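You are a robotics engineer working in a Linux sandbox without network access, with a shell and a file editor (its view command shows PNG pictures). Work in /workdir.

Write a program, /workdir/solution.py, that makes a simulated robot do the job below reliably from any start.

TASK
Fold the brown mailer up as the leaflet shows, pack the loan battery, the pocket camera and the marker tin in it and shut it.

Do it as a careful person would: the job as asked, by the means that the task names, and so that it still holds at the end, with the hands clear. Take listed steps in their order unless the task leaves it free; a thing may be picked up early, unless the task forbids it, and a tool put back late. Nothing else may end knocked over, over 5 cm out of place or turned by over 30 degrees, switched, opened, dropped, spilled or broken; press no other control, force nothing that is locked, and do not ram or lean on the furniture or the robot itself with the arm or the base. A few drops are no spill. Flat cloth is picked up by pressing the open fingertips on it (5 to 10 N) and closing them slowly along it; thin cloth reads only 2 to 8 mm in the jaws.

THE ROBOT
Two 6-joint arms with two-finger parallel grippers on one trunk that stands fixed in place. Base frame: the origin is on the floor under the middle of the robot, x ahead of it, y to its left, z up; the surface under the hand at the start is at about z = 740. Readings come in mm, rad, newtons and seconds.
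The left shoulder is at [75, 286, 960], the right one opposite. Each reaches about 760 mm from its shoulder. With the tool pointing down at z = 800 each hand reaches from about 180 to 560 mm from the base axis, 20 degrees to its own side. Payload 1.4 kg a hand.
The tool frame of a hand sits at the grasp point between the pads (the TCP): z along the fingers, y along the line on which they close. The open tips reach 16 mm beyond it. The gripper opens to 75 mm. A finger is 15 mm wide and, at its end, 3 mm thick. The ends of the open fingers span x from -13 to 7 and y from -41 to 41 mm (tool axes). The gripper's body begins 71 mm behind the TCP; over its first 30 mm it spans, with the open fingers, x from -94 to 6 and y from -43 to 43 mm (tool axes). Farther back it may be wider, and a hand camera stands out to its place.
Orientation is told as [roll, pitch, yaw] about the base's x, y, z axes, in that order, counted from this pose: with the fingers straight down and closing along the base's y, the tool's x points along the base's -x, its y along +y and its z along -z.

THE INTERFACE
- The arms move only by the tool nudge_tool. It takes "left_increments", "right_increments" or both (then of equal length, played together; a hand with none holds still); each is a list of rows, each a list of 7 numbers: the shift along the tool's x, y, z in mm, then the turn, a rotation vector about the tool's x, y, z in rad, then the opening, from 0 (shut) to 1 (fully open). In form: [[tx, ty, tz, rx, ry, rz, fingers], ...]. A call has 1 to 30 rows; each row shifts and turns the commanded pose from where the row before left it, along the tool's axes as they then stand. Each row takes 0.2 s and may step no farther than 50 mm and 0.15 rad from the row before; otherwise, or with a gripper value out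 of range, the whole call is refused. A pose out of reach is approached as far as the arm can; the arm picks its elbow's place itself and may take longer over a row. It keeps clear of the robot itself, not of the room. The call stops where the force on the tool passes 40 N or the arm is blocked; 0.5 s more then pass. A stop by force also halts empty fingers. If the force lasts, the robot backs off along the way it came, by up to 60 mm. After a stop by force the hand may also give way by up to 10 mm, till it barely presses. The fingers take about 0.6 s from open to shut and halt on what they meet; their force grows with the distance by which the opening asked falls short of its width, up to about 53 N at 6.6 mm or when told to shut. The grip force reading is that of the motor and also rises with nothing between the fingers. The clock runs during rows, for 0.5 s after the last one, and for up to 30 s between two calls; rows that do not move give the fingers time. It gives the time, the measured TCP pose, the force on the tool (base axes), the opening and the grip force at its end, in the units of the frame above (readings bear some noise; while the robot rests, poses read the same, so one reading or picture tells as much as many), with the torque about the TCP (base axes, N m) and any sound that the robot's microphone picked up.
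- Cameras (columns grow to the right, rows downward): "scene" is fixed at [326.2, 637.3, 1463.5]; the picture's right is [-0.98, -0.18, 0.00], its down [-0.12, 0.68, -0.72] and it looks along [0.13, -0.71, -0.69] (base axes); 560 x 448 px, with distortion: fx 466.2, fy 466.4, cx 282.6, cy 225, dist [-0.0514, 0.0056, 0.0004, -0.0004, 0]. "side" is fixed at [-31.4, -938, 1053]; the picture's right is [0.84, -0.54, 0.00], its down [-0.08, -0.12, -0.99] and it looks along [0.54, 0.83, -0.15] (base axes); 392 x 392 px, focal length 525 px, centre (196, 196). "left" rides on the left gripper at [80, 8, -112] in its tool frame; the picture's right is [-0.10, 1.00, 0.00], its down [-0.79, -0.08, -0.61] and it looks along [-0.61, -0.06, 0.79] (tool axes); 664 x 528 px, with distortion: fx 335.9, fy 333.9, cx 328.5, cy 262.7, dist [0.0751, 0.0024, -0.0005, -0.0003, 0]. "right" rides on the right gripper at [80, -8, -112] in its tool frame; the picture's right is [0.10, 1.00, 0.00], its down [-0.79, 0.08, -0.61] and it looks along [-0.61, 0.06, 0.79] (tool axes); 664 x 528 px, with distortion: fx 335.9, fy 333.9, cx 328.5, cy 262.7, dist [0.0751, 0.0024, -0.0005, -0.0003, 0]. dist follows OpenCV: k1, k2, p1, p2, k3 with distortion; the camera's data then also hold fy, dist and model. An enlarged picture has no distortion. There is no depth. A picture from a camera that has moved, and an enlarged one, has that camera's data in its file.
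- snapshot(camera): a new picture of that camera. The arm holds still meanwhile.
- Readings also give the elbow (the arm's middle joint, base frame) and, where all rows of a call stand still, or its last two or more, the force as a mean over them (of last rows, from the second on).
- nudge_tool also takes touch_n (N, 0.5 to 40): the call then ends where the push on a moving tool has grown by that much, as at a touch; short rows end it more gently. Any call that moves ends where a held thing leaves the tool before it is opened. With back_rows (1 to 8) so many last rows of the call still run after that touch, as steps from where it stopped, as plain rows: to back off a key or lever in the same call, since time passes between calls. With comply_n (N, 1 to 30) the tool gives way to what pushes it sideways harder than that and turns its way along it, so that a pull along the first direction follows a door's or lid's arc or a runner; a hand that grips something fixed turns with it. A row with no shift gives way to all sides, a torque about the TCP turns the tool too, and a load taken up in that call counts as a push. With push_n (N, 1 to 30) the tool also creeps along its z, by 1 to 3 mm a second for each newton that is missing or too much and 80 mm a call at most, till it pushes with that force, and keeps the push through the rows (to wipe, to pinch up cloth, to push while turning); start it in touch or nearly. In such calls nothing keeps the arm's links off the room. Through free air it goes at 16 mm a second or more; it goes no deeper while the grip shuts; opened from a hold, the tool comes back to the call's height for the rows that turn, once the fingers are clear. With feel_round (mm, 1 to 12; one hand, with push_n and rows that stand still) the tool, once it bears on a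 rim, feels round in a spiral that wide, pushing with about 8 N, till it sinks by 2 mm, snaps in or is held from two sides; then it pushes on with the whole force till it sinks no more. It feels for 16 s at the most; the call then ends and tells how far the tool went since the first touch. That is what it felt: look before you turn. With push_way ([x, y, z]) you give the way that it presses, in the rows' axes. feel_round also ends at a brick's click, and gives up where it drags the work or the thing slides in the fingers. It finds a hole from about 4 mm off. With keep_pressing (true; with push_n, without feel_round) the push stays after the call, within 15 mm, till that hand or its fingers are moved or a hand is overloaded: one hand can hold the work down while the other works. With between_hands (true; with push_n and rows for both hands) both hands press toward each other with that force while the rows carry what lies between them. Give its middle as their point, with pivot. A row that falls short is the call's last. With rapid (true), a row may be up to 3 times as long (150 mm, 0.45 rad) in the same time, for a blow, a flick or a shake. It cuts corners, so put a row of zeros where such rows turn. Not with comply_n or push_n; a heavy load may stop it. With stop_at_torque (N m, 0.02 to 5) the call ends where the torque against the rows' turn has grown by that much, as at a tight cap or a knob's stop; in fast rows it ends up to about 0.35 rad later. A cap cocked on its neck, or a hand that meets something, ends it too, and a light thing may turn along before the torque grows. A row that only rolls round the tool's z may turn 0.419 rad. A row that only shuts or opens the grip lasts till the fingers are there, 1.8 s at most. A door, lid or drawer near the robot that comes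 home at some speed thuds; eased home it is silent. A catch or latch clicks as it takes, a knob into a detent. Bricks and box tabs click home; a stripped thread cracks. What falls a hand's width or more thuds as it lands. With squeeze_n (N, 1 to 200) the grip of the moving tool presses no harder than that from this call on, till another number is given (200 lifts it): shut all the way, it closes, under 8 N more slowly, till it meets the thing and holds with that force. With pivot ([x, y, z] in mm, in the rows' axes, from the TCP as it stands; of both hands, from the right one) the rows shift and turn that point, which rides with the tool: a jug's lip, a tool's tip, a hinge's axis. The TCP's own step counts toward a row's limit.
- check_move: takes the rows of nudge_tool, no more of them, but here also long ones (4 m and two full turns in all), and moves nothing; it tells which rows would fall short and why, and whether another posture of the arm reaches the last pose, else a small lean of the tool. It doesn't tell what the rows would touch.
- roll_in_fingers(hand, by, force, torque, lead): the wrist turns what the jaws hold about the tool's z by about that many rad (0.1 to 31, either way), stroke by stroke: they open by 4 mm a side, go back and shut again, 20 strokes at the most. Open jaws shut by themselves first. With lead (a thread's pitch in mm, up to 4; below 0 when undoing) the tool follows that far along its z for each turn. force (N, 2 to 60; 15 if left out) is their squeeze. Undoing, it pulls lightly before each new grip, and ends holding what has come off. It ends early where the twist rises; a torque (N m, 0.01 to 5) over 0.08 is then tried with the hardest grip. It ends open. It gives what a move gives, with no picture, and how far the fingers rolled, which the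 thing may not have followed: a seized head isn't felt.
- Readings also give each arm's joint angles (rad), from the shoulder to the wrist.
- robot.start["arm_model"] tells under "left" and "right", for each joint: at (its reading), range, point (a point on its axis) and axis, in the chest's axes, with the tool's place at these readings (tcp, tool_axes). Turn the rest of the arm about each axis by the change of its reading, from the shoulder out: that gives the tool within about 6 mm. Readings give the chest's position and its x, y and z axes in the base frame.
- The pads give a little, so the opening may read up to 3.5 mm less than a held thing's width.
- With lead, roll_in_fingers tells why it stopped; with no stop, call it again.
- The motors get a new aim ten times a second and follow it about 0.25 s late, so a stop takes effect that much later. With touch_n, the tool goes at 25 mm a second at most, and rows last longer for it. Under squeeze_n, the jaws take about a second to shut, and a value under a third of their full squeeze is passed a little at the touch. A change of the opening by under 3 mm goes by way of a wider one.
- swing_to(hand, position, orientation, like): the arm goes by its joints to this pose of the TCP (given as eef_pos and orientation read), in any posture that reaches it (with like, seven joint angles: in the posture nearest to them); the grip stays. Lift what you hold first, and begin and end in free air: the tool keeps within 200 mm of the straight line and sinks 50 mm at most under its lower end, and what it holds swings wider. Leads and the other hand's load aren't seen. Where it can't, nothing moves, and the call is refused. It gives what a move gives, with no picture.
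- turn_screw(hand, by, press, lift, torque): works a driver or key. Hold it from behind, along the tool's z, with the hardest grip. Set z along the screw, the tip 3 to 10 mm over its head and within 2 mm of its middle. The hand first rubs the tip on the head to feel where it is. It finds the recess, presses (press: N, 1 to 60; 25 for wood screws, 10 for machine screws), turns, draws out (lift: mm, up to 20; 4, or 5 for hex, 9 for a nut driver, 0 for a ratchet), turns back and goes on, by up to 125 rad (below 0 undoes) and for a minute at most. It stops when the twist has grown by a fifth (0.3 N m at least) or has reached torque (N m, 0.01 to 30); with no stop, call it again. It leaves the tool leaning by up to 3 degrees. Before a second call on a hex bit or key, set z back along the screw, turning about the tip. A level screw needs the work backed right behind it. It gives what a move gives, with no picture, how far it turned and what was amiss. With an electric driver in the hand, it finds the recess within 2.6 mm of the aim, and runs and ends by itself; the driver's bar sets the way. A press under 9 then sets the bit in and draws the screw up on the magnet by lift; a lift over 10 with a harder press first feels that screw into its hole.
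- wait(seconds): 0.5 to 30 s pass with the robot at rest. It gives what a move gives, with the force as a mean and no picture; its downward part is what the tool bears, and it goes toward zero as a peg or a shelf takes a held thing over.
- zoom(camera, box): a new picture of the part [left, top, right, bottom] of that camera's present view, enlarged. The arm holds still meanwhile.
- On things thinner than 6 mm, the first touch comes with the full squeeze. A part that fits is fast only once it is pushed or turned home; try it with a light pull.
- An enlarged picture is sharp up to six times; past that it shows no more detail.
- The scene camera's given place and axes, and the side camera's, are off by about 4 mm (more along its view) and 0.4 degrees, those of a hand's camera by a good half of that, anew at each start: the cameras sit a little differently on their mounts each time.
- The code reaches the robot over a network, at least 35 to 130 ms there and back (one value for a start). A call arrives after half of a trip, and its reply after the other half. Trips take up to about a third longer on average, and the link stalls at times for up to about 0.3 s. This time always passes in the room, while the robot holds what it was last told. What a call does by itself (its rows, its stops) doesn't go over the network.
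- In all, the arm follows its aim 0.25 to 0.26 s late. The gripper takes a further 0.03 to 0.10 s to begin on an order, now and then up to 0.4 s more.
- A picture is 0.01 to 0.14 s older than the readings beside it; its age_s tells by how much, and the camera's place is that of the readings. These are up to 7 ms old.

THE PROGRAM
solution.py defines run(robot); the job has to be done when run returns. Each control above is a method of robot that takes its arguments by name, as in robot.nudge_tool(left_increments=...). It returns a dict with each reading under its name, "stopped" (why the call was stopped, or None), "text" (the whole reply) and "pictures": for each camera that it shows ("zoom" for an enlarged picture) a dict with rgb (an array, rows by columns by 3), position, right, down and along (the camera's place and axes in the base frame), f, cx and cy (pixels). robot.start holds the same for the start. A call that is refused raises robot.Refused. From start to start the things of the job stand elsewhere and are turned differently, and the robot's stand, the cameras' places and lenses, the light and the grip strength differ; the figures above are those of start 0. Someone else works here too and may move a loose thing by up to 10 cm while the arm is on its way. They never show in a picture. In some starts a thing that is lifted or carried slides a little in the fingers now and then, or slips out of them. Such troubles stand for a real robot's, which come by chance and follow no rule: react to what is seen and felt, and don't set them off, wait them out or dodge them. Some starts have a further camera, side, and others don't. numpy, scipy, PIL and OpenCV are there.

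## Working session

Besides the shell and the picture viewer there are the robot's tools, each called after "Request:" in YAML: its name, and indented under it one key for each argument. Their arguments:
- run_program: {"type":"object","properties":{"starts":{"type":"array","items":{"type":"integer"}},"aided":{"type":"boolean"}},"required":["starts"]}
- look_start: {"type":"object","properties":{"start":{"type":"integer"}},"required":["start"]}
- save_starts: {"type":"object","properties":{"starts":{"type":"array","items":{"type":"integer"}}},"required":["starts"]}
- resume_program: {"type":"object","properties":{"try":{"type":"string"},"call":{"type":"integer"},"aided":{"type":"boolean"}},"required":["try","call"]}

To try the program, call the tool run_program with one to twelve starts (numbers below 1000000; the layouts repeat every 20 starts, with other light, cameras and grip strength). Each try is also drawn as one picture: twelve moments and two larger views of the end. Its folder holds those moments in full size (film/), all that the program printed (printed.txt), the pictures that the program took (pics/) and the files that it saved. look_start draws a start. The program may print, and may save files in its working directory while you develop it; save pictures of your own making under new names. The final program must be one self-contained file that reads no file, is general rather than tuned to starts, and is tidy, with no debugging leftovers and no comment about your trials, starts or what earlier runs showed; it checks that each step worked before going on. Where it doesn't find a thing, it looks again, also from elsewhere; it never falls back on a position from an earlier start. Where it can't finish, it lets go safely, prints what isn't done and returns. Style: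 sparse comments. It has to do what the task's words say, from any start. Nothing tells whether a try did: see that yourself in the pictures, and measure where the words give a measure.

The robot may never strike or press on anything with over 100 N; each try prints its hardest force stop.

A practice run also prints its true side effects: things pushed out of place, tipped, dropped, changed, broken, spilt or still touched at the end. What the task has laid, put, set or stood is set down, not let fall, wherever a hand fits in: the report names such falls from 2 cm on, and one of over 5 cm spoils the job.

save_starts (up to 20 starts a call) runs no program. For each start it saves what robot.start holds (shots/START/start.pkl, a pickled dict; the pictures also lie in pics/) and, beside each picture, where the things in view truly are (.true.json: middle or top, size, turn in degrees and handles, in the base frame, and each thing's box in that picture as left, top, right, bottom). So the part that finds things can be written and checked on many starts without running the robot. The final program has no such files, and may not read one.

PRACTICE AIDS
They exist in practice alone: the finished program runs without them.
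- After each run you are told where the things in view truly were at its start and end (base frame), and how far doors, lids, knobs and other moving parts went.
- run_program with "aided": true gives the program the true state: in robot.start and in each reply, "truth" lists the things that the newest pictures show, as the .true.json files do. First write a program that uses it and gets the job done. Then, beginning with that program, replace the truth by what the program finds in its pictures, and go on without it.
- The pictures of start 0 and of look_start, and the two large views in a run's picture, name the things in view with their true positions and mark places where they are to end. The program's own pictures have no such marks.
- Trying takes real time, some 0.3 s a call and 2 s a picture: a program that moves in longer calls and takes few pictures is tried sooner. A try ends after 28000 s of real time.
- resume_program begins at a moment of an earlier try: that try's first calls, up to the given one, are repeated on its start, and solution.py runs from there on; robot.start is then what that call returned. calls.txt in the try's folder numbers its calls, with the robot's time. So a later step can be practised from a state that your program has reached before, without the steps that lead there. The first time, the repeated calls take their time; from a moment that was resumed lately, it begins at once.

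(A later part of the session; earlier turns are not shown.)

```bash
cd /workdir/dev; ls -la; wc -l *.py; cat build.py; cat a_kin.py b_model.py
```

```text
total 848
drwxr-xr-x 3 agent agent   4096 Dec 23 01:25 .
drwxr-xr-x 7 agent agent   4096 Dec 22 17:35 ..
drwxr-xr-x 2 agent agent   4096 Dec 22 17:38 __pycache__
-rw-r--r-- 1 agent agent   4522 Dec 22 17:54 a_kin.py
-rw-r--r-- 1 agent agent   1565 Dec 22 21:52 att.py
-rw-r--r-- 1 agent agent   3524 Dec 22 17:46 b_model.py
-rw-r--r-- 1 agent agent    391 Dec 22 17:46 build.py
-rw-r--r-- 1 agent agent   3993 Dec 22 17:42 c1.py
-rw-r--r-- 1 agent agent   1813 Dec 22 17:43 c2.py
-rw-r--r-- 1 agent agent    381 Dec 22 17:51 c2b.py
-rw-r--r-- 1 agent agent    726 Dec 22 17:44 c3.py
-rw-r--r-- 1 agent agent   2731 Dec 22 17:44 c4.py
-rw-r--r-- 1 agent agent   1569 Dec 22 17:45 c5.py
-rw-r--r-- 1 agent agent   7774 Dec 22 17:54 c_vision.py
-rw-r--r-- 1 agent agent  10122 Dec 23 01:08 d_rig.py
-rw-r--r-- 1 agent agent   7254 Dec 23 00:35 devtools.py
-rw-r--r-- 1 agent agent   1610 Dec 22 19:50 dry.py
-rw-r--r-- 1 agent agent   1401 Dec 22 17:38 e1.py
-rw-r--r-- 1 agent agent   2047 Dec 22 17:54 e_setup.py
-rw-r--r-- 1 agent agent   7686 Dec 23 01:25 f_track.py
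-rw-r--r-- 1 agent agent 297629 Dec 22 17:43 fit_004_start1.pkl
-rw-r--r-- 1 agent agent 214724 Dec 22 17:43 fit_004_start16.pkl
-rw-r--r-- 1 agent agent   7163 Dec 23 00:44 g_bench.py
-rw-r--r-- 1 agent agent   5263 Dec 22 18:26 geo.py
-rw-r--r-- 1 agent agent   1403 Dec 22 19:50 h_items.py
-rw-r--r-- 1 agent agent   7262 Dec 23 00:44 i_fold.py
-rw-r--r-- 1 agent agent   5933 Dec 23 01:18 j_shut.py
-rw-r--r-- 1 agent agent   1292 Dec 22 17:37 kin0.py
-rw-r--r-- 1 agent agent  57436 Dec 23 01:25 lib.py
-rw-r--r-- 1 agent agent   1049 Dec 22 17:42 mont.py
-rw-r--r-- 1 agent agent    522 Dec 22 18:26 off.py
-rw-r--r-- 1 agent agent    342 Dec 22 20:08 q.py
-rw-r--r-- 1 agent agent   2654 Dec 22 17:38 rig0.py
-rw-r--r-- 1 agent agent    513 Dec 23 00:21 s1.py
-rw-r--r-- 1 agent agent    711 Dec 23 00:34 s2.py
-rw-r--r-- 1 agent agent    593 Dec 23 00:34 s3.py
-rw-r--r-- 1 agent agent   1136 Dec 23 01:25 s4.py
-rw-r--r-- 1 agent agent  45715 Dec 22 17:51 sets.pkl
-rw-r--r-- 1 agent agent    644 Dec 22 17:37 t1.py
-rw-r--r-- 1 agent agent    712 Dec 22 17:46 t2.py
-rw-r--r-- 1 agent agent    607 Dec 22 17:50 t3.py
-rw-r--r-- 1 agent agent    890 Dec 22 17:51 t4.py
-rw-r--r-- 1 agent agent   1544 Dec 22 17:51 t5.py
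-rw-r--r-- 1 agent agent   2018 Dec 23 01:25 t6.py
-rw-r--r-- 1 agent agent   1584 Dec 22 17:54 x1.py
-rw-r--r-- 1 agent agent   1866 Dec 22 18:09 x2.py
-rw-r--r-- 1 agent agent   4146 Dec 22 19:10 x3.py
-rw-r--r-- 1 agent agent   2620 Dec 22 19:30 x4.py
-rw-r--r-- 1 agent agent    937 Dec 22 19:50 x5.py
-rw-r--r-- 1 agent agent   1246 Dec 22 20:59 x6.py
-rw-r--r-- 1 agent agent   1457 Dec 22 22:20 x7.py
-rw-r--r-- 1 agent agent    392 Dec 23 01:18 x8.py
   150 a_kin.py
    31 att.py
    77 b_model.py
     7 build.py
    56 c1.py
    27 c2.py
     8 c2b.py
    15 c3.py
    39 c4.py
    25 c5.py
   167 c_vision.py
   220 d_rig.py
   120 devtools.py
    28 dry.py
    28 e1.py
    43 e_setup.py
   127 f_track.py
   152 g_bench.py
    77 geo.py
    38 h_items.py
   150 i_fold.py
   117 j_shut.py
    28 kin0.py
  1241 lib.py
    16 mont.py
    11 off.py
     4 q.py
    51 rig0.py
     9 s1.py
    18 s2.py
    10 s3.py
    19 s4.py
    17 t1.py
     9 t2.py
     8 t3.py
    14 t4.py
    21 t5.py
    27 t6.py
    24 x1.py
    31 x2.py
    63 x3.py
    34 x4.py
    15 x5.py
    17 x6.py
    17 x7.py
     7 x8.py
  3413 total
import sys,glob
parts=sorted(glob.glob('/workdir/dev/[a-k]_*.py'))
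src=''.join(open(p).read() for p in parts)
open('/workdir/dev/lib.py','w').write(src)
if len(sys.argv)>1:
    if sys.argv[1]=='final': open('/workdir/solution.py','w').write(src)
    else: open('/workdir/solution.py','w').write(src+'\n'+open('/workdir/dev/devtools.py').read()+'\n'+open('/workdir/dev/'+sys.argv[1]).read())
import numpy as np
import cv2
from scipy.optimize import least_squares
from scipy.spatial.transform import Rotation

HANDS = ('left', 'right')
SIDE = {'left': 1, 'right': -1}
TABLE = 740.0
UP = np.array([0.0, 0.0, 1.0])
DOWN_AXES = np.diag([-1.0, 1.0, -1.0])
JOINT_ZERO = np.array([0, 0, 1, 1, 1, 0]) * np.pi / 2
STIFFNESS = np.array([80.0, 80, 80, 10, 10, 10])
JOINT_LOW = np.array([-2.583, -1.535, 0.035, -1.535, 0.035, -2.059])
JOINT_HIGH = np.array([3.019, 2.059, 3.054, 1.535, 3.106, 2.059])


# ---------------------------------------------------------------- geometry

def vec(*a):
    return np.array(a, float)


def unit(v):
    v = np.asarray(v, float)
    return v / np.linalg.norm(v)


def rot(v):
    return cv2.Rodrigues(np.asarray(v, float).reshape(3))[0]


def rotvec(R):
    return Rotation.from_matrix(R).as_rotvec()


def pose(R=None, p=None):
    T = np.eye(4)
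    if R is not None:
        T[:3, :3] = R
    if p is not None:
        T[:3, 3] = p
    return T


def inv(T):
    return pose(T[:3, :3].T, -T[:3, :3].T @ T[:3, 3])


def apply(T, p):
    return np.asarray(p, float) @ T[:3, :3].T + T[:3, 3]


def about(point, turn):
    R = rot(turn)
    return pose(R, point - R @ np.asarray(point, float))


def nudged(x):
    return pose(rot(x[3:6]), x[:3])


def difference(T):
    return np.r_[T[:3, 3], cv2.Rodrigues(T[:3, :3])[0].ravel()]


def shifted(T, d):
    return pose(T[:3, :3], T[:3, 3] + d)


def planar(x, y, yaw, z=TABLE):
    return pose(rot([0, 0, yaw]), [x, y, z])


def yaw_of(T):
    return float(np.arctan2(T[1, 0], T[0, 0]))


def wrap(a):
    return (a + np.pi) % (2 * np.pi) - np.pi


def blend(A, B, t):
    return pose(A[:3, :3] @ rot(t * rotvec(A[:3, :3].T @ B[:3, :3])), A[:3, 3] + t * (B[:3, 3] - A[:3, 3]))


def gap(A, B):
    return np.linalg.norm(A[:3, 3] - B[:3, 3]), np.linalg.norm(rotvec(A[:3, :3].T @ B[:3, :3]))


# ---------------------------------------------------------------- arm kinematics

def joint_axes(hand):
    s = SIDE[hand]
    return np.array([[0, 0, -s], [0, 1, 0], [0, 1, 0], [0, 1, 0], [s, 0, 0], [0, 0, s]], float)


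def chain(hand, q, base=np.zeros(6), longer=(0, 0)):
    """Frames of the six joints and of the tool."""
    offsets = ([0, 0, 0], [20, 0, 0], [0, 0, 264 + longer[0]], [245 + longer[1], 0, 60], [0, 0, -74], [0, 0, 0])
    T, frames = shifted(nudged(base), [60, 300 * SIDE[hand], 960]), []
    for offset, turn in zip(offsets, joint_axes(hand) * (q - JOINT_ZERO)[:, None]):
        T = T @ pose(rot(turn), offset)
        frames.append(T)
    return frames + [T @ pose(DOWN_AXES, [-44, 0, -166.3])]


def forward(hand, q):
    return chain(hand, q)[-1]


def jacobian(hand, q, point):
    """How a point of the tool moves with each joint, in mm a radian."""
    frames = chain(hand, q)
    at = apply(frames[-1], point)
    return np.column_stack([np.cross(F[:3, :3] @ axis, at - F[:3, 3]) for F, axis in zip(frames, joint_axes(hand))])


def weight_torques(q):
    """Rough torques of the arm's own weight, in N m."""
    forearm, wrist = q[1] + q[2] - np.pi / 2, q[1] + q[2] + q[3] - np.pi
    hand = -1.3 * np.sin(wrist) + 0.1 * np.cos(wrist)
    elbow = hand + 4.7 * np.cos(forearm) + 1.3 * np.sin(forearm)
    return vec(0, elbow + 7.8 * np.sin(q[1]), elbow, hand, -0.55 * np.cos(wrist) * (q[4] - np.pi / 2), 0)


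def inverse(hand, T):
    """Joint angles for a tool pose, and their least distance from a limit (below 0: out of reach)."""
    s = SIDE[hand]
    w = apply(T, [-44, 0, -166.3]) - [60, 300 * s, 960]
    heading = np.arctan2(w[1], w[0])
    R = rot([0, 0, -heading]) @ T[:3, :3] @ DOWN_AXES
    side = -np.arcsin(np.clip(R[1, 2], -1, 1))
    pitch = np.arctan2(R[0, 2], R[2, 2])
    roll = np.arctan2(R[1, 0], R[1, 1])
    r, h = np.hypot(w[0], w[1]) - 20 + 74 * np.sin(pitch), w[2] + 74 * np.cos(pitch)
    a, b, d = 264.0, np.hypot(245, 60), np.hypot(r, h)
    bend = np.arccos(np.clip((d * d - a * a - b * b) / (2 * a * b), -1, 1))
    q1 = np.arctan2(r, h) - np.arctan2(b * np.sin(bend), a + b * np.cos(bend))
    q2 = bend + np.arctan2(60, 245)
    q = vec(-s * heading, q1, q2, wrap(pitch - q1 - q2 + np.pi), np.pi / 2 + s * side, s * roll)
    return q, min((q - JOINT_LOW).min(), (JOINT_HIGH - q).min(), (a + b - 4 - d) / 100)


def joints_of(reply, hand):
    return np.delete(np.array(reply[hand + '_joint angles'], float), 2)


def reading_of(reply, hand):
    return pose(Rotation.from_euler('xyz', reply[hand + '_orientation']).as_matrix() @ DOWN_AXES,
                reply[hand + '_eef_pos'])


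# ---------------------------------------------------------------- the mailer
# Mailer frame: origin on the table under the middle of the base, u along the front wall, v toward the lid.
# A panel on the +u side is named with '+', its mirror image with '-'.

CARD = 1.6


def symmetric(half):
    return half + [(-u, v) for u, v in half[::-1]]


def make_panels():
    ear = [(93.4, 53.2), (136, 53.2), (140.5, 58), (140.5, 85), (116, 99.5), (93.4, 101)]
    middle = {
        'base': (None, (0, 0), (1, 0), symmetric([(95.7, -51), (95.7, 51)])),
        'front': ('base', (0, -51), (-1, 0), symmetric([(5, -93), (9, -96.5), (10.5, -102.7), (93.4, -102.7), (93.4, -51)])),
        'back': ('base', (0, 51), (1, 0), symmetric([(93.4, 51), (93.4, 102.8)])),
        'lid': ('back', (0, 102.8), (1, 0), symmetric([(87.4, 102.8), (87.4, 202.2)])),
        'tuck': ('lid', (0, 202.2), (1, 0), symmetric([(83.3, 202.2), (83.3, 231), (81, 239), (74, 246.5), (65, 248.9)]))}
    sides = {
        'front ear': ('front', 93.4, [(u, -v) for u, v in ear[::-1]]),
        'back ear': ('back', 93.4, ear),
        'outer': ('base', 95.7, [(95.7, -51.6), (147.7, -51.6), (147.7, 51.6), (95.7, 51.6)]),
        'top': ('outer', 147.7, [(147.7, -48.7), (152.6, -48.5), (152.6, 48.5), (147.7, 48.7)]),
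        'inner': ('top', 152.6, [(152.6, -48.5), (203.3, -45.4), (203.3, 45.4), (152.6, 48.5)]),
        'wing': ('lid', 87.4, [(87.4, 104), (96, 106), (107, 113), (116, 123), (124, 134), (131.4, 147), (131.4, 182),
                               (87.4, 197.6)])}
    panels = {name: (parent, vec(*at, CARD / 2), vec(*axis, 0), np.array(outline, float))
              for name, (parent, at, axis, outline) in middle.items()}
    for s, mark in ((1, '+'), (-1, '-')):
        for name, (parent, u, outline) in sides.items():
            panels[name + mark] = (parent + mark if parent in sides else parent, vec(s * u, 0, CARD / 2), vec(0, -s, 0),
                                   (np.array(outline, float) * [s, 1])[::s])
    return panels


PANELS = make_panels()


def panel_frames(angles):
    """Where each panel lies in the mailer frame, given the crease angles in degrees."""
    frames = {}
    for name, (parent, at, axis, _) in PANELS.items():
        frames[name] = np.eye(4) if parent is None else frames[parent] @ about(at, axis * np.radians(angles.get(name, 0)))
    return frames


def edge_samples(outline, step):
    points, normals = [], []
    for a, b in zip(outline, np.roll(outline, -1, 0)):
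        length = np.linalg.norm(b - a)
        if length > 8:
            d = (b - a) / length
            n = max(1, int((length - 5) / step))
            for t in 2.5 + (np.arange(n) + 0.5) / n * (length - 5):
                points.append([*(a + d * t), 0])
                normals.append([d[1], -d[0], 0])
    return np.array(points), np.array(normals)


def inside(outline, p):
    a, b = outline[:, None], np.roll(outline, -1, 0)[:, None]
    rise = b[..., 1] - a[..., 1]
    cross = a[..., 0] + (p[:, 1] - a[..., 1]) * (b[..., 0] - a[..., 0]) / np.where(rise == 0, 1e-9, rise)
    return (((a[..., 1] > p[:, 1]) != (b[..., 1] > p[:, 1])) & (p[:, 0] < cross)).sum(0) % 2 == 1


def blank_rim():
    parts = [edge_samples(panel[3], 5) for panel in PANELS.values()]
    points, normals = (np.vstack(x) for x in zip(*parts))
    free = ~np.any([inside(panel[3], points + k * normals) for panel in PANELS.values() for k in (1, 6)], 0)
    return points[free] + [0, 0, CARD], normals[free]


RIM, RIM_NORMALS = blank_rim()
```

```bash
cd /workdir/dev; cat c_vision.py d_rig.py e_setup.py
```

```text
# ---------------------------------------------------------------- pictures

MAT_COLOUR = vec(82, 135, 132)


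class View:
    """A picture with its lens and the camera's pose in the base frame."""

    def __init__(self, picture, place=None, gains=1.0):
        self.rgb = picture['rgb'].astype(np.float32) * np.float32(gains) + 1
        self.focal = vec(picture['f'], picture.get('fy', picture['f']))
        self.centre = vec(picture['cx'], picture['cy'])
        self.dist = np.array(picture.get('dist', np.zeros(5)), float)
        u, _, v = np.linalg.svd(np.column_stack([picture['right'], picture['down'], picture['along']]))
        self.given = pose(u @ v, picture['position'])
        self.place = self.given if place is None else place

    def pixels(self, X):
        depth = np.maximum(X[..., 2], 1.0)
        x, y = np.clip(X[..., 0] / depth, -1.6, 1.6), np.clip(X[..., 1] / depth, -1.6, 1.6)
        k1, k2, p1, p2 = self.dist[:4]
        r = x * x + y * y
        d = 1 + k1 * r + k2 * r * r
        return np.stack([x * d + 2 * p1 * x * y + p2 * (r + 2 * x * x),
                         y * d + p1 * (r + 2 * y * y) + 2 * p2 * x * y], -1) * self.focal + self.centre

    def project(self, P):
        return self.pixels(apply(inv(self.place), P))

    def colours(self, uv):
        uv = uv.astype(np.float32)
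        return cv2.remap(self.rgb, uv[..., 0], uv[..., 1], cv2.INTER_LINEAR, borderValue=(1, 1, 1))

    def on_plane(self, uv, z):
        K = np.array([[self.focal[0], 0, self.centre[0]], [0, self.focal[1], self.centre[1]], [0, 0, 1]])
        xy = cv2.undistortPoints(np.array(uv, float).reshape(-1, 1, 2), K, self.dist)[:, 0]
        rays = np.column_stack([xy, np.ones(len(xy))]) @ self.place[:3, :3].T
        return self.place[:3, 3] + rays * ((z - self.place[2, 3]) / rays[:, 2:])

    def profiles(self, T, points, along, outward, reach, step=0.5):
        """Colours across model edges; T takes model points to the camera's frame."""
        uv = self.pixels(apply(T, points))
        t = self.pixels(apply(T, points + 0.5 * along)) - uv
        t /= np.linalg.norm(t, axis=1)[:, None] + 1e-9
        n = np.column_stack([t[:, 1], -t[:, 0]])
        n *= np.where(((self.pixels(apply(T, points + 0.5 * outward)) - uv) * n).sum(1) < 0, -1, 1)[:, None]
        offsets = np.arange(-reach, reach + 0.01, step)
        line = uv[:, None] + n[:, None] * offsets[:, None]
        return uv, n, offsets, sum(self.colours(line + k * t[:, None]) for k in (-1, 0, 1)) / 3


def peaks(score, valid=True):
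    """Sub-sample place and height of each row's highest valid score."""
    rows = np.arange(len(score))
    masked = (score * valid)[:, 1:-1]
    j = masked.argmax(1) + 1
    a, b, c = score[rows, j - 1], score[rows, j], score[rows, j + 1]
    return j + np.clip(0.5 * (a - c) / np.minimum(a - 2 * b + c, -1e-3), -1, 1), masked.max(1)


GRID_STEP = 2.5
GRID = np.stack(np.meshgrid(np.arange(50, 950, GRID_STEP), np.arange(-600, 600, GRID_STEP), [TABLE], indexing='ij'), -1)[:, :, 0]


def from_above(view, height=0.0):
    return view.colours(view.project(GRID + [0, 0, height]))


def tints(rgb):
    return np.log(rgb[..., 0] / rgb[..., 1]), np.log(rgb[..., 2] / rgb[..., 1])


def colour_gains(view):
    """Gains that bring the mat to its known colour."""
    rgb = from_above(view)[(abs(GRID[..., 0] - 500) < 250) & (abs(GRID[..., 1]) < 330)]
    rgb = rgb[rgb[:, 1] > 55]
    red = tints(rgb)[0]
    mat = np.median(rgb[red < np.percentile(red, 6) + 0.12], 0)
    return MAT_COLOUR / mat


def is_mat(rgb):
    red, blue = tints(rgb)
    return (red < -0.28) & (abs(blue) < 0.2) & (rgb[..., 1] > 30)


def is_card(rgb):
    red, blue = tints(rgb)
    return (red > 0.03) & (red < 0.5) & (blue < -0.15) & (blue > -0.55) & (rgb[..., 1] > 35)


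def blank_mask(T, shape, origin, step):
    mask = np.zeros(shape, np.uint8)
    for panel in PANELS.values():
        corners = apply(T, np.column_stack([panel[3], np.zeros(len(panel[3]))]))
        cv2.fillPoly(mask, [np.int32((corners[:, 1::-1] - origin[::-1]) / step * 8)], 1, shift=3)
    return mask


def find_blank(views):
    """Rough pose of the flat blank, and the share of it that shows as card."""
    maps = [from_above(v) for v in views]
    card = np.any([is_card(m) for m in maps], 0)
    evidence = cv2.resize(np.float32(card) - np.any([is_mat(m) for m in maps], 0), None, fx=0.5, fy=0.5,
                          interpolation=cv2.INTER_AREA)
    evidence = cv2.copyMakeBorder(evidence, 56, 56, 56, 56, cv2.BORDER_CONSTANT, value=0)
    best = (-np.inf, None)
    for yaw in np.radians(np.arange(0, 360, 2)):
        mask = blank_mask(planar(0, 0, yaw), (113, 113), vec(-280, -280), 2 * GRID_STEP)
        template = 2 * np.float32(mask) - cv2.dilate(mask, np.ones((9, 9), np.uint8))
        _, score, _, (col, row) = cv2.minMaxLoc(cv2.matchTemplate(evidence, template, cv2.TM_CCORR))
        if score > best[0]:
            best = (score, planar(*(GRID[2 * row, 2 * col, :2] + GRID_STEP / 2), yaw))
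    return best[1], card[blank_mask(best[1], card.shape, GRID[0, 0, :2], GRID_STEP) > 0].mean()


def match_rim(view, T, reach):
    uv, n, offsets, rgb = view.profiles(T, RIM, np.cross(RIM_NORMALS, UP), RIM_NORMALS, reach + 4)
    red = rgb[..., 0]
    at, height = peaks(red[:, 6:-10] - red[:, 10:-6], is_card(rgb[:, :-16]) & is_mat(rgb[:, 16:]))
    good = height > 8
    return RIM[good], (uv + n * (offsets[8] + 0.5 * at)[:, None])[good], n[good]


def fit_blank(view, blank, first_reach=50):
    """The flat blank's pose in the camera's frame with its covariance, or None."""
    T = inv(view.place) @ blank
    for reach in [r for r in (50, 40, 25, 12, 6, 3, 3) if r <= first_reach]:
        points, seen, n = match_rim(view, T, reach)
        if len(points) < 30:
            return None

        def misses(x):
            return np.r_[((view.pixels(apply(nudged(x) @ T, points)) - seen) * n).sum(1), x[:3] * reach / 100, x[3:] * reach * 2]
        fit = least_squares(misses, np.zeros(6), loss='cauchy', f_scale=reach / 6, x_scale=[1, 1, 1, .005, .005, .005])
        T = nudged(fit.x) @ T
    if (abs(fit.fun[:-6]) < 0.7).sum() < max(30, 0.7 * len(points)):
        return None
    return T, np.linalg.inv(fit.jac.T @ fit.jac) * 0.5 ** 2


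FINGER_EDGES = (((6, 3.8, 12), (6, 7.7, -10), 10, (0, 1, 0)), ((6, 9.9, -16), (6, 19.9, -40), 8, (0, 1, 0)),
                ((-10, 0.45, 12), (-26, 1.15, -4), 8, (0, -1, 0)), ((-34, 1.9, -12), (-54, 3.7, -32), 8, (0, -1, 0)),
                ((6, 0.6, 15.6), (6, 1.4, 15.6), 3, (0, 0, 1)))


def fit_mount(views, mount):
    """The hand camera's pose in the tool frame, from the outline of the open fingers; None if they don't show."""
    rows = [(np.add(p, (0, 37.5, 0)) * [1, s, 1], unit(np.subtract(b, a)) * [1, s, 1], np.multiply(out, [1, s, 1]))
            for s in (1, -1) for a, b, count, out in FINGER_EDGES for p in np.linspace(a, b, count)]
    points, along, outward = (np.array(x) for x in zip(*rows))
    for reach in (22, 16, 12, 8, 5, 3, 2):
        found = []
        for view in views:
            uv, n, offsets, rgb = view.profiles(inv(mount), points, along, outward, reach + 1)
            bright = np.minimum(rgb.max(2), 150)
            at, height = peaks(bright[:, 4:] - bright[:, :-4])
            found.append([x[height > 20] for x in (points, uv + n * (offsets[2] + 0.5 * at)[:, None], n)])
        P, seen, n = (np.vstack(x) for x in zip(*found))
        if len(P) < 30:
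            return None
        fit = least_squares(lambda t: np.r_[((views[0].pixels(apply(inv(mount), P - t)) - seen) * n).sum(1), t * 0.02],
                            np.zeros(3), loss='cauchy', f_scale=reach / 6)
        mount = shifted(mount, fit.x)
    return mount if np.median(abs(fit.fun)) < 0.6 else None


# ---------------------------------------------------------------- the two arms

class Unfinished(Exception):
    pass


# An arm's errors: joint offsets, tool, base, link lengths, sag under its weight, play in the first joint.
ERROR_SPREAD = np.r_[[0.02, 0.02, 0.02, 0.05, 0.05, 0.05], [1.5] * 3, [0.004] * 3, [5, 5, 3, 0.008, 0.008, 1e-4], [1.5] * 2,
                     [0.001, 0.002, 0.004, 0.004], 0.001]
ERROR_USUAL = np.r_[np.zeros(6), -1, np.zeros(13), [0.0005, 0.002, 0.004, 0.001], -0.0015]
TIP = vec(0, 0, 15.6)
FREE = np.zeros(3)


class Arm:
    """One arm's command and its calibration. Poses are true poses in the base frame unless named otherwise."""
    contact = TIP
    lost = False

    def __init__(self, hand, start):
        self.hand = hand
        self.command = reading_of(start, hand)
        self.mount = inv(self.command) @ View(start['pictures'][hand]).given
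        self.error = ERROR_USUAL.copy()
        self.slack = np.radians([0.15, 0.4, 0.38, 0.3, 0.28, 0.25])
        self.lead = np.zeros(6)
        self.trim = np.zeros(6)
        self.aim = self.q = joints_of(start, hand)
        self.grip = 1.0
        self.push = np.zeros(3)

    def true(self, q, error=None, way=0.0):
        e = self.error if error is None else error
        sag = np.r_[e[24] * way, e[20:24] * (weight_torques(q) - [0, 9, 4, 0, 0, 0])[1:5], 0]
        return chain(self.hand, q + e[:6] + sag, e[12:18], e[18:20])[-1] @ nudged(e[6:12])

    def solve(self, T):
        """Joint readings for a pose, and their margin to the limits."""
        q = inverse(self.hand, T)[0] - self.error[:6]
        for _ in range(3):
            q, margin = inverse(self.hand, T @ inv(self.true(q)) @ forward(self.hand, q))
        return q, margin

    @property
    def way(self):
        return self.lead[0] / self.slack[0]

    @property
    def pose(self):
        return self.true(self.q, way=self.way)

    @property
    def target(self):
        return self.true(self.aim)

    def row(self, T, grip, push):
        """The nudge row to a pose. Each joint's aim leads by its friction, and by what the push at the tips needs."""
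        q = self.solve(T)[0]
        self.lead = np.clip(self.lead + 2 * (q - self.aim), -self.slack, self.slack)
        give = push @ jacobian(self.hand, q, self.contact) / 1000 / STIFFNESS
        command = forward(self.hand, np.clip(q + self.lead + self.trim + give, JOINT_LOW, JOINT_HIGH))
        step = inv(self.command) @ command
        shift, turn = step[:3, 3], rotvec(step[:3, :3])
        share = min(1.0, 49 / (np.linalg.norm(shift) + 1e-9), 0.148 / (np.linalg.norm(turn) + 1e-9))
        self.command = self.command @ pose(rot(share * turn), share * shift)
        self.aim, self.grip, self.push = q, grip, push
        return [float(x) for x in (*(share * shift), *(share * turn), np.clip(grip, 0, 1))]


class Rig:
    def __init__(self, robot):
        self.robot = robot
        self.reply = robot.start
        self.arms = {hand: Arm(hand, robot.start) for hand in HANDS}
        self.gains = {}
        self.sightings = []
        self.sounds = []

    def __getitem__(self, hand):
        return self.arms[hand]

    def read(self, reply):
        self.reply = reply
        for hand, arm in self.arms.items():
            arm.q = (joints_of(reply, hand) + inverse(hand, reading_of(reply, hand))[0]) / 2

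    def play(self, paths, **options):
        """Runs lists of (pose, opening, push), one a row; False if the robot stopped on the way."""
        count = max(len(path) for path in paths.values())
        for first in range(0, count, 30):
            rows = {hand + '_increments': [self[hand].row(*path[min(i, len(path) - 1)])
                                           for i in range(first, min(count, first + 30))]
                    for hand, path in paths.items()}
            self.read(self.robot.nudge_tool(**rows, **options))
            for hand, arm in self.arms.items():
                if hand + ' hand out of reach' in self.reply['text']:
                    print('short:', [line for line in self.reply['text'].split('\n') if 'out of reach' in line])
                    arm.lost = True
            if self.reply['stopped']:
                print('stopped:', self.reply['stopped'])
                for hand, arm in self.arms.items():
                    arm.command, arm.aim = reading_of(self.reply, hand), arm.q
                    arm.lead, arm.push = np.zeros(6), FREE
                return False
        return True

    def settle(self, hand):
        """In free air: if the arm is not where it was sent, takes up the command anew from where it is."""
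        arm = self[hand]
        for _ in range(3):
            goal = arm.target
            distance, angle = gap(shifted(goal, 0), arm.pose)
            if not arm.lost and distance < 2.5 and angle < 0.02:
                return
            print('settle', hand, arm.lost, np.degrees(arm.aim - arm.q).round(2).tolist(), (arm.lead / arm.slack))
            arm.command, arm.aim, arm.lost = forward(hand, arm.q + arm.lead + arm.trim), arm.q, False
            self.move(hand, goal)

    def line(self, hand, *stops, step=25, turn=0.11):
        """Straight legs through the stops. A stop is a pose, an opening, a push, or a tuple of those."""
        arm = self[hand]
        now, path = [arm.grip, arm.push, arm.target], []
        for stop in stops:
            new = list(now)
            for part in stop if isinstance(stop, tuple) else (stop,):
                new[np.ndim(part)] = part
            distance, angle = gap(now[2], new[2])
            n = int(np.ceil(max(distance / step, angle / turn, abs(new[0] - now[0]) * 3, np.linalg.norm(new[1] - now[1]) / 4, 0.5)))
            path += [(blend(now[2], new[2], t), now[0] + (new[0] - now[0]) * t, now[1] + (new[1] - now[1]) * t)
                     for t in np.arange(1, n + 1) / n]
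            now = new
        return path

    def sweep(self, hand, goal, grip=None, start=None):
        """A path that is straight in the joint angles."""
        arm = self[hand]
        a, b = arm.aim if start is None else arm.solve(start)[0], arm.solve(goal)[0]
        fine = [arm.true(q) for q in np.linspace(a, b, 9)]
        steps = np.array([gap(A, B) for A, B in zip(fine, fine[1:])])
        n = int(np.ceil(8 * (steps / [38, 0.125]).max() + 0.01))
        return [(arm.true(q), arm.grip if grip is None else grip, FREE) for q in np.linspace(a, b, n + 1)[1:]]

    def move(self, hand, *stops, **pace):
        return self.play({hand: self.line(hand, *stops, **pace)})

    def force(self, hand):
        return np.array(self.reply[hand + '_contact_force'], float)

    def width(self, hand):
        return self.reply[hand + '_grip_width']

    def look(self, camera, box=None):
        if box is None:
            picture = self.robot.snapshot(camera=camera)['pictures'][camera]
        else:
            picture = self.robot.zoom(camera=camera, box=[float(x) for x in box])['pictures']['zoom']
        place = self[camera].pose @ self[camera].mount if camera in HANDS else None
        if camera not in self.gains:
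            self.gains[camera] = colour_gains(View(picture))
        view = View(picture, place, self.gains[camera])
        view.camera = camera
        view.hands = {hand: (arm.pose, self.width(hand)) for hand, arm in self.arms.items()}
        return view

    def calibrate(self, places, spreads):
        """Fits the arms' errors and the blank's places to all sightings; returns the places."""
        n = len(ERROR_SPREAD)
        noise = np.diag(np.r_[np.full(3, 0.4), np.full(3, 0.0015)] ** 2)

        def place(index, y):
            return places[index] @ planar(*(y * spreads[index] * [1, 1, 0.002]), 0)

        def miss(sighting, y):
            hand, q, way, index, seen, _ = sighting
            camera = self[hand].true(q, ERROR_USUAL + y[:n] * ERROR_SPREAD, way) @ self[hand].mount
            return difference(inv(camera) @ place(index, y[n:]) @ inv(seen))
        x = np.r_[np.concatenate([(self[hand].error - ERROR_USUAL) / ERROR_SPREAD for hand in HANDS]), np.zeros(3 * len(places))]
        for turn in range(5):
            normal, slope, sizes = np.eye(len(x)), x.copy(), []
            for sighting in self.sightings:
                own = np.r_[HANDS.index(sighting[0]) * n + np.arange(n), 2 * n + 3 * sighting[3] + np.arange(3)]
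                r = miss(sighting, x[own])
                J = np.column_stack([miss(sighting, x[own] + d) - r for d in 0.01 * np.eye(n + 3)]) / 0.01
                weight = np.linalg.inv(sighting[5] + noise)
                sizes.append(np.sqrt(r @ weight @ r / 6))
                weight /= 1 + (sizes[-1] / 3) ** 2 if turn > 1 else 1
                normal[np.ix_(own, own)] += J.T @ weight @ J
                slope[own] += J.T @ weight @ r
            x -= np.linalg.solve(normal, slope)
        for hand, y in zip(HANDS, x[:2 * n].reshape(2, n)):
            self[hand].error = ERROR_USUAL + y * ERROR_SPREAD
        self.misfit = float(np.median(sizes))
        return [place(i, y) for i, y in enumerate(x[2 * n:].reshape(-1, 3))]

    def learn_friction(self, hand, samples):
        """Takes the joints' friction and the command's offset from (lead, lag) pairs of free moves."""
        arm = self[hand]
        ways, lags = (np.array(x) for x in zip(*samples))
        for j in range(6):
            A = np.column_stack([ways[:, j], np.ones(len(ways))])
            more, offset = np.linalg.solve(A.T @ A + np.diag([1.5, 0.5]), A.T @ lags[:, j])
            arm.slack[j] = np.clip(arm.slack[j] + more, 0.001, 0.02)
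            arm.trim[j] += offset


def tool_axes(z, x):
    z = unit(z)
    x = unit(np.asarray(x, float) - z * np.dot(x, z))
    return np.column_stack([x, np.cross(z, x), z])


def leaning(heading, lean, twist=0.0):
    """Tool axes, in degrees: the fingers lean toward a heading; untwisted, the camera trails that heading."""
    return rot([0, 0, np.radians(heading)]) @ rot([0, -np.radians(lean), 0]) @ rot([0, 0, np.radians(twist)]) @ DOWN_AXES


def parked(hand):
    return pose(leaning(0, 0), [290, 330 * SIDE[hand], 960])


# ---------------------------------------------------------------- finding the blank

def viewpoint(rig, hand, spot, distance, lean, twist):
    """A pose from which the hand camera has a spot in the free part of its picture."""
    shoulder = vec(60, 300 * SIDE[hand], 0)
    heading = np.degrees(np.arctan2(*(spot - shoulder)[1::-1]))
    for more in range(0, 45, 5):
        R = leaning(heading, lean + more, twist)
        T = pose(R, spot - distance * R @ unit([-0.36, 0, 1]) - R @ rig[hand].mount[:3, 3])
        if rig[hand].solve(T)[1] > 0.12 and T[2, 3] > TABLE + 65 and apply(T, rig[hand].mount[:3, 3])[0] > 205:
            return T
    return None


def survey(rig):
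    """Finds the blank, and calibrates both arms and their cameras on it."""
    rig.play({hand: rig.sweep(hand, parked(hand), 1.0) for hand in HANDS})
    blank, share = find_blank([rig.look('scene')])
    if share < 0.5:
        raise Unfinished('the mailer was not found')
    for hand in HANDS:
        arm, views, lags = rig[hand], [], []
        for distance, lean, twist in ((300, 0, 0), (260, 10, 70), (260, 30, 20), (240, 25, -60), (250, 5, -85), (230, 10, 0)):
            spot = apply(blank, [0, 25, 0])
            T = viewpoint(rig, hand, spot, distance, lean, twist)
            if T is not None:
                rig.play({hand: rig.sweep(hand, T) + [(T, 1.0, FREE)]})
                views.append((arm.q, arm.way, rig.look(hand)))
                lags.append((arm.lead / arm.slack, arm.aim - arm.q))
        rig.play({hand: rig.sweep(hand, parked(hand))})
        mount = fit_mount([view for *_, view in views], arm.mount)
        if mount is None:
            raise Unfinished('the fingers do not show in the hand camera')
        arm.mount = mount
        rig.learn_friction(hand, lags)
        for q, way, view in views:
            view.place = arm.true(q) @ mount
            seen = fit_blank(view, blank)
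            if seen is not None:
                rig.sightings.append((hand, q, way, 0, *seen))
    return rig.calibrate([blank], [6.0])[0]
```

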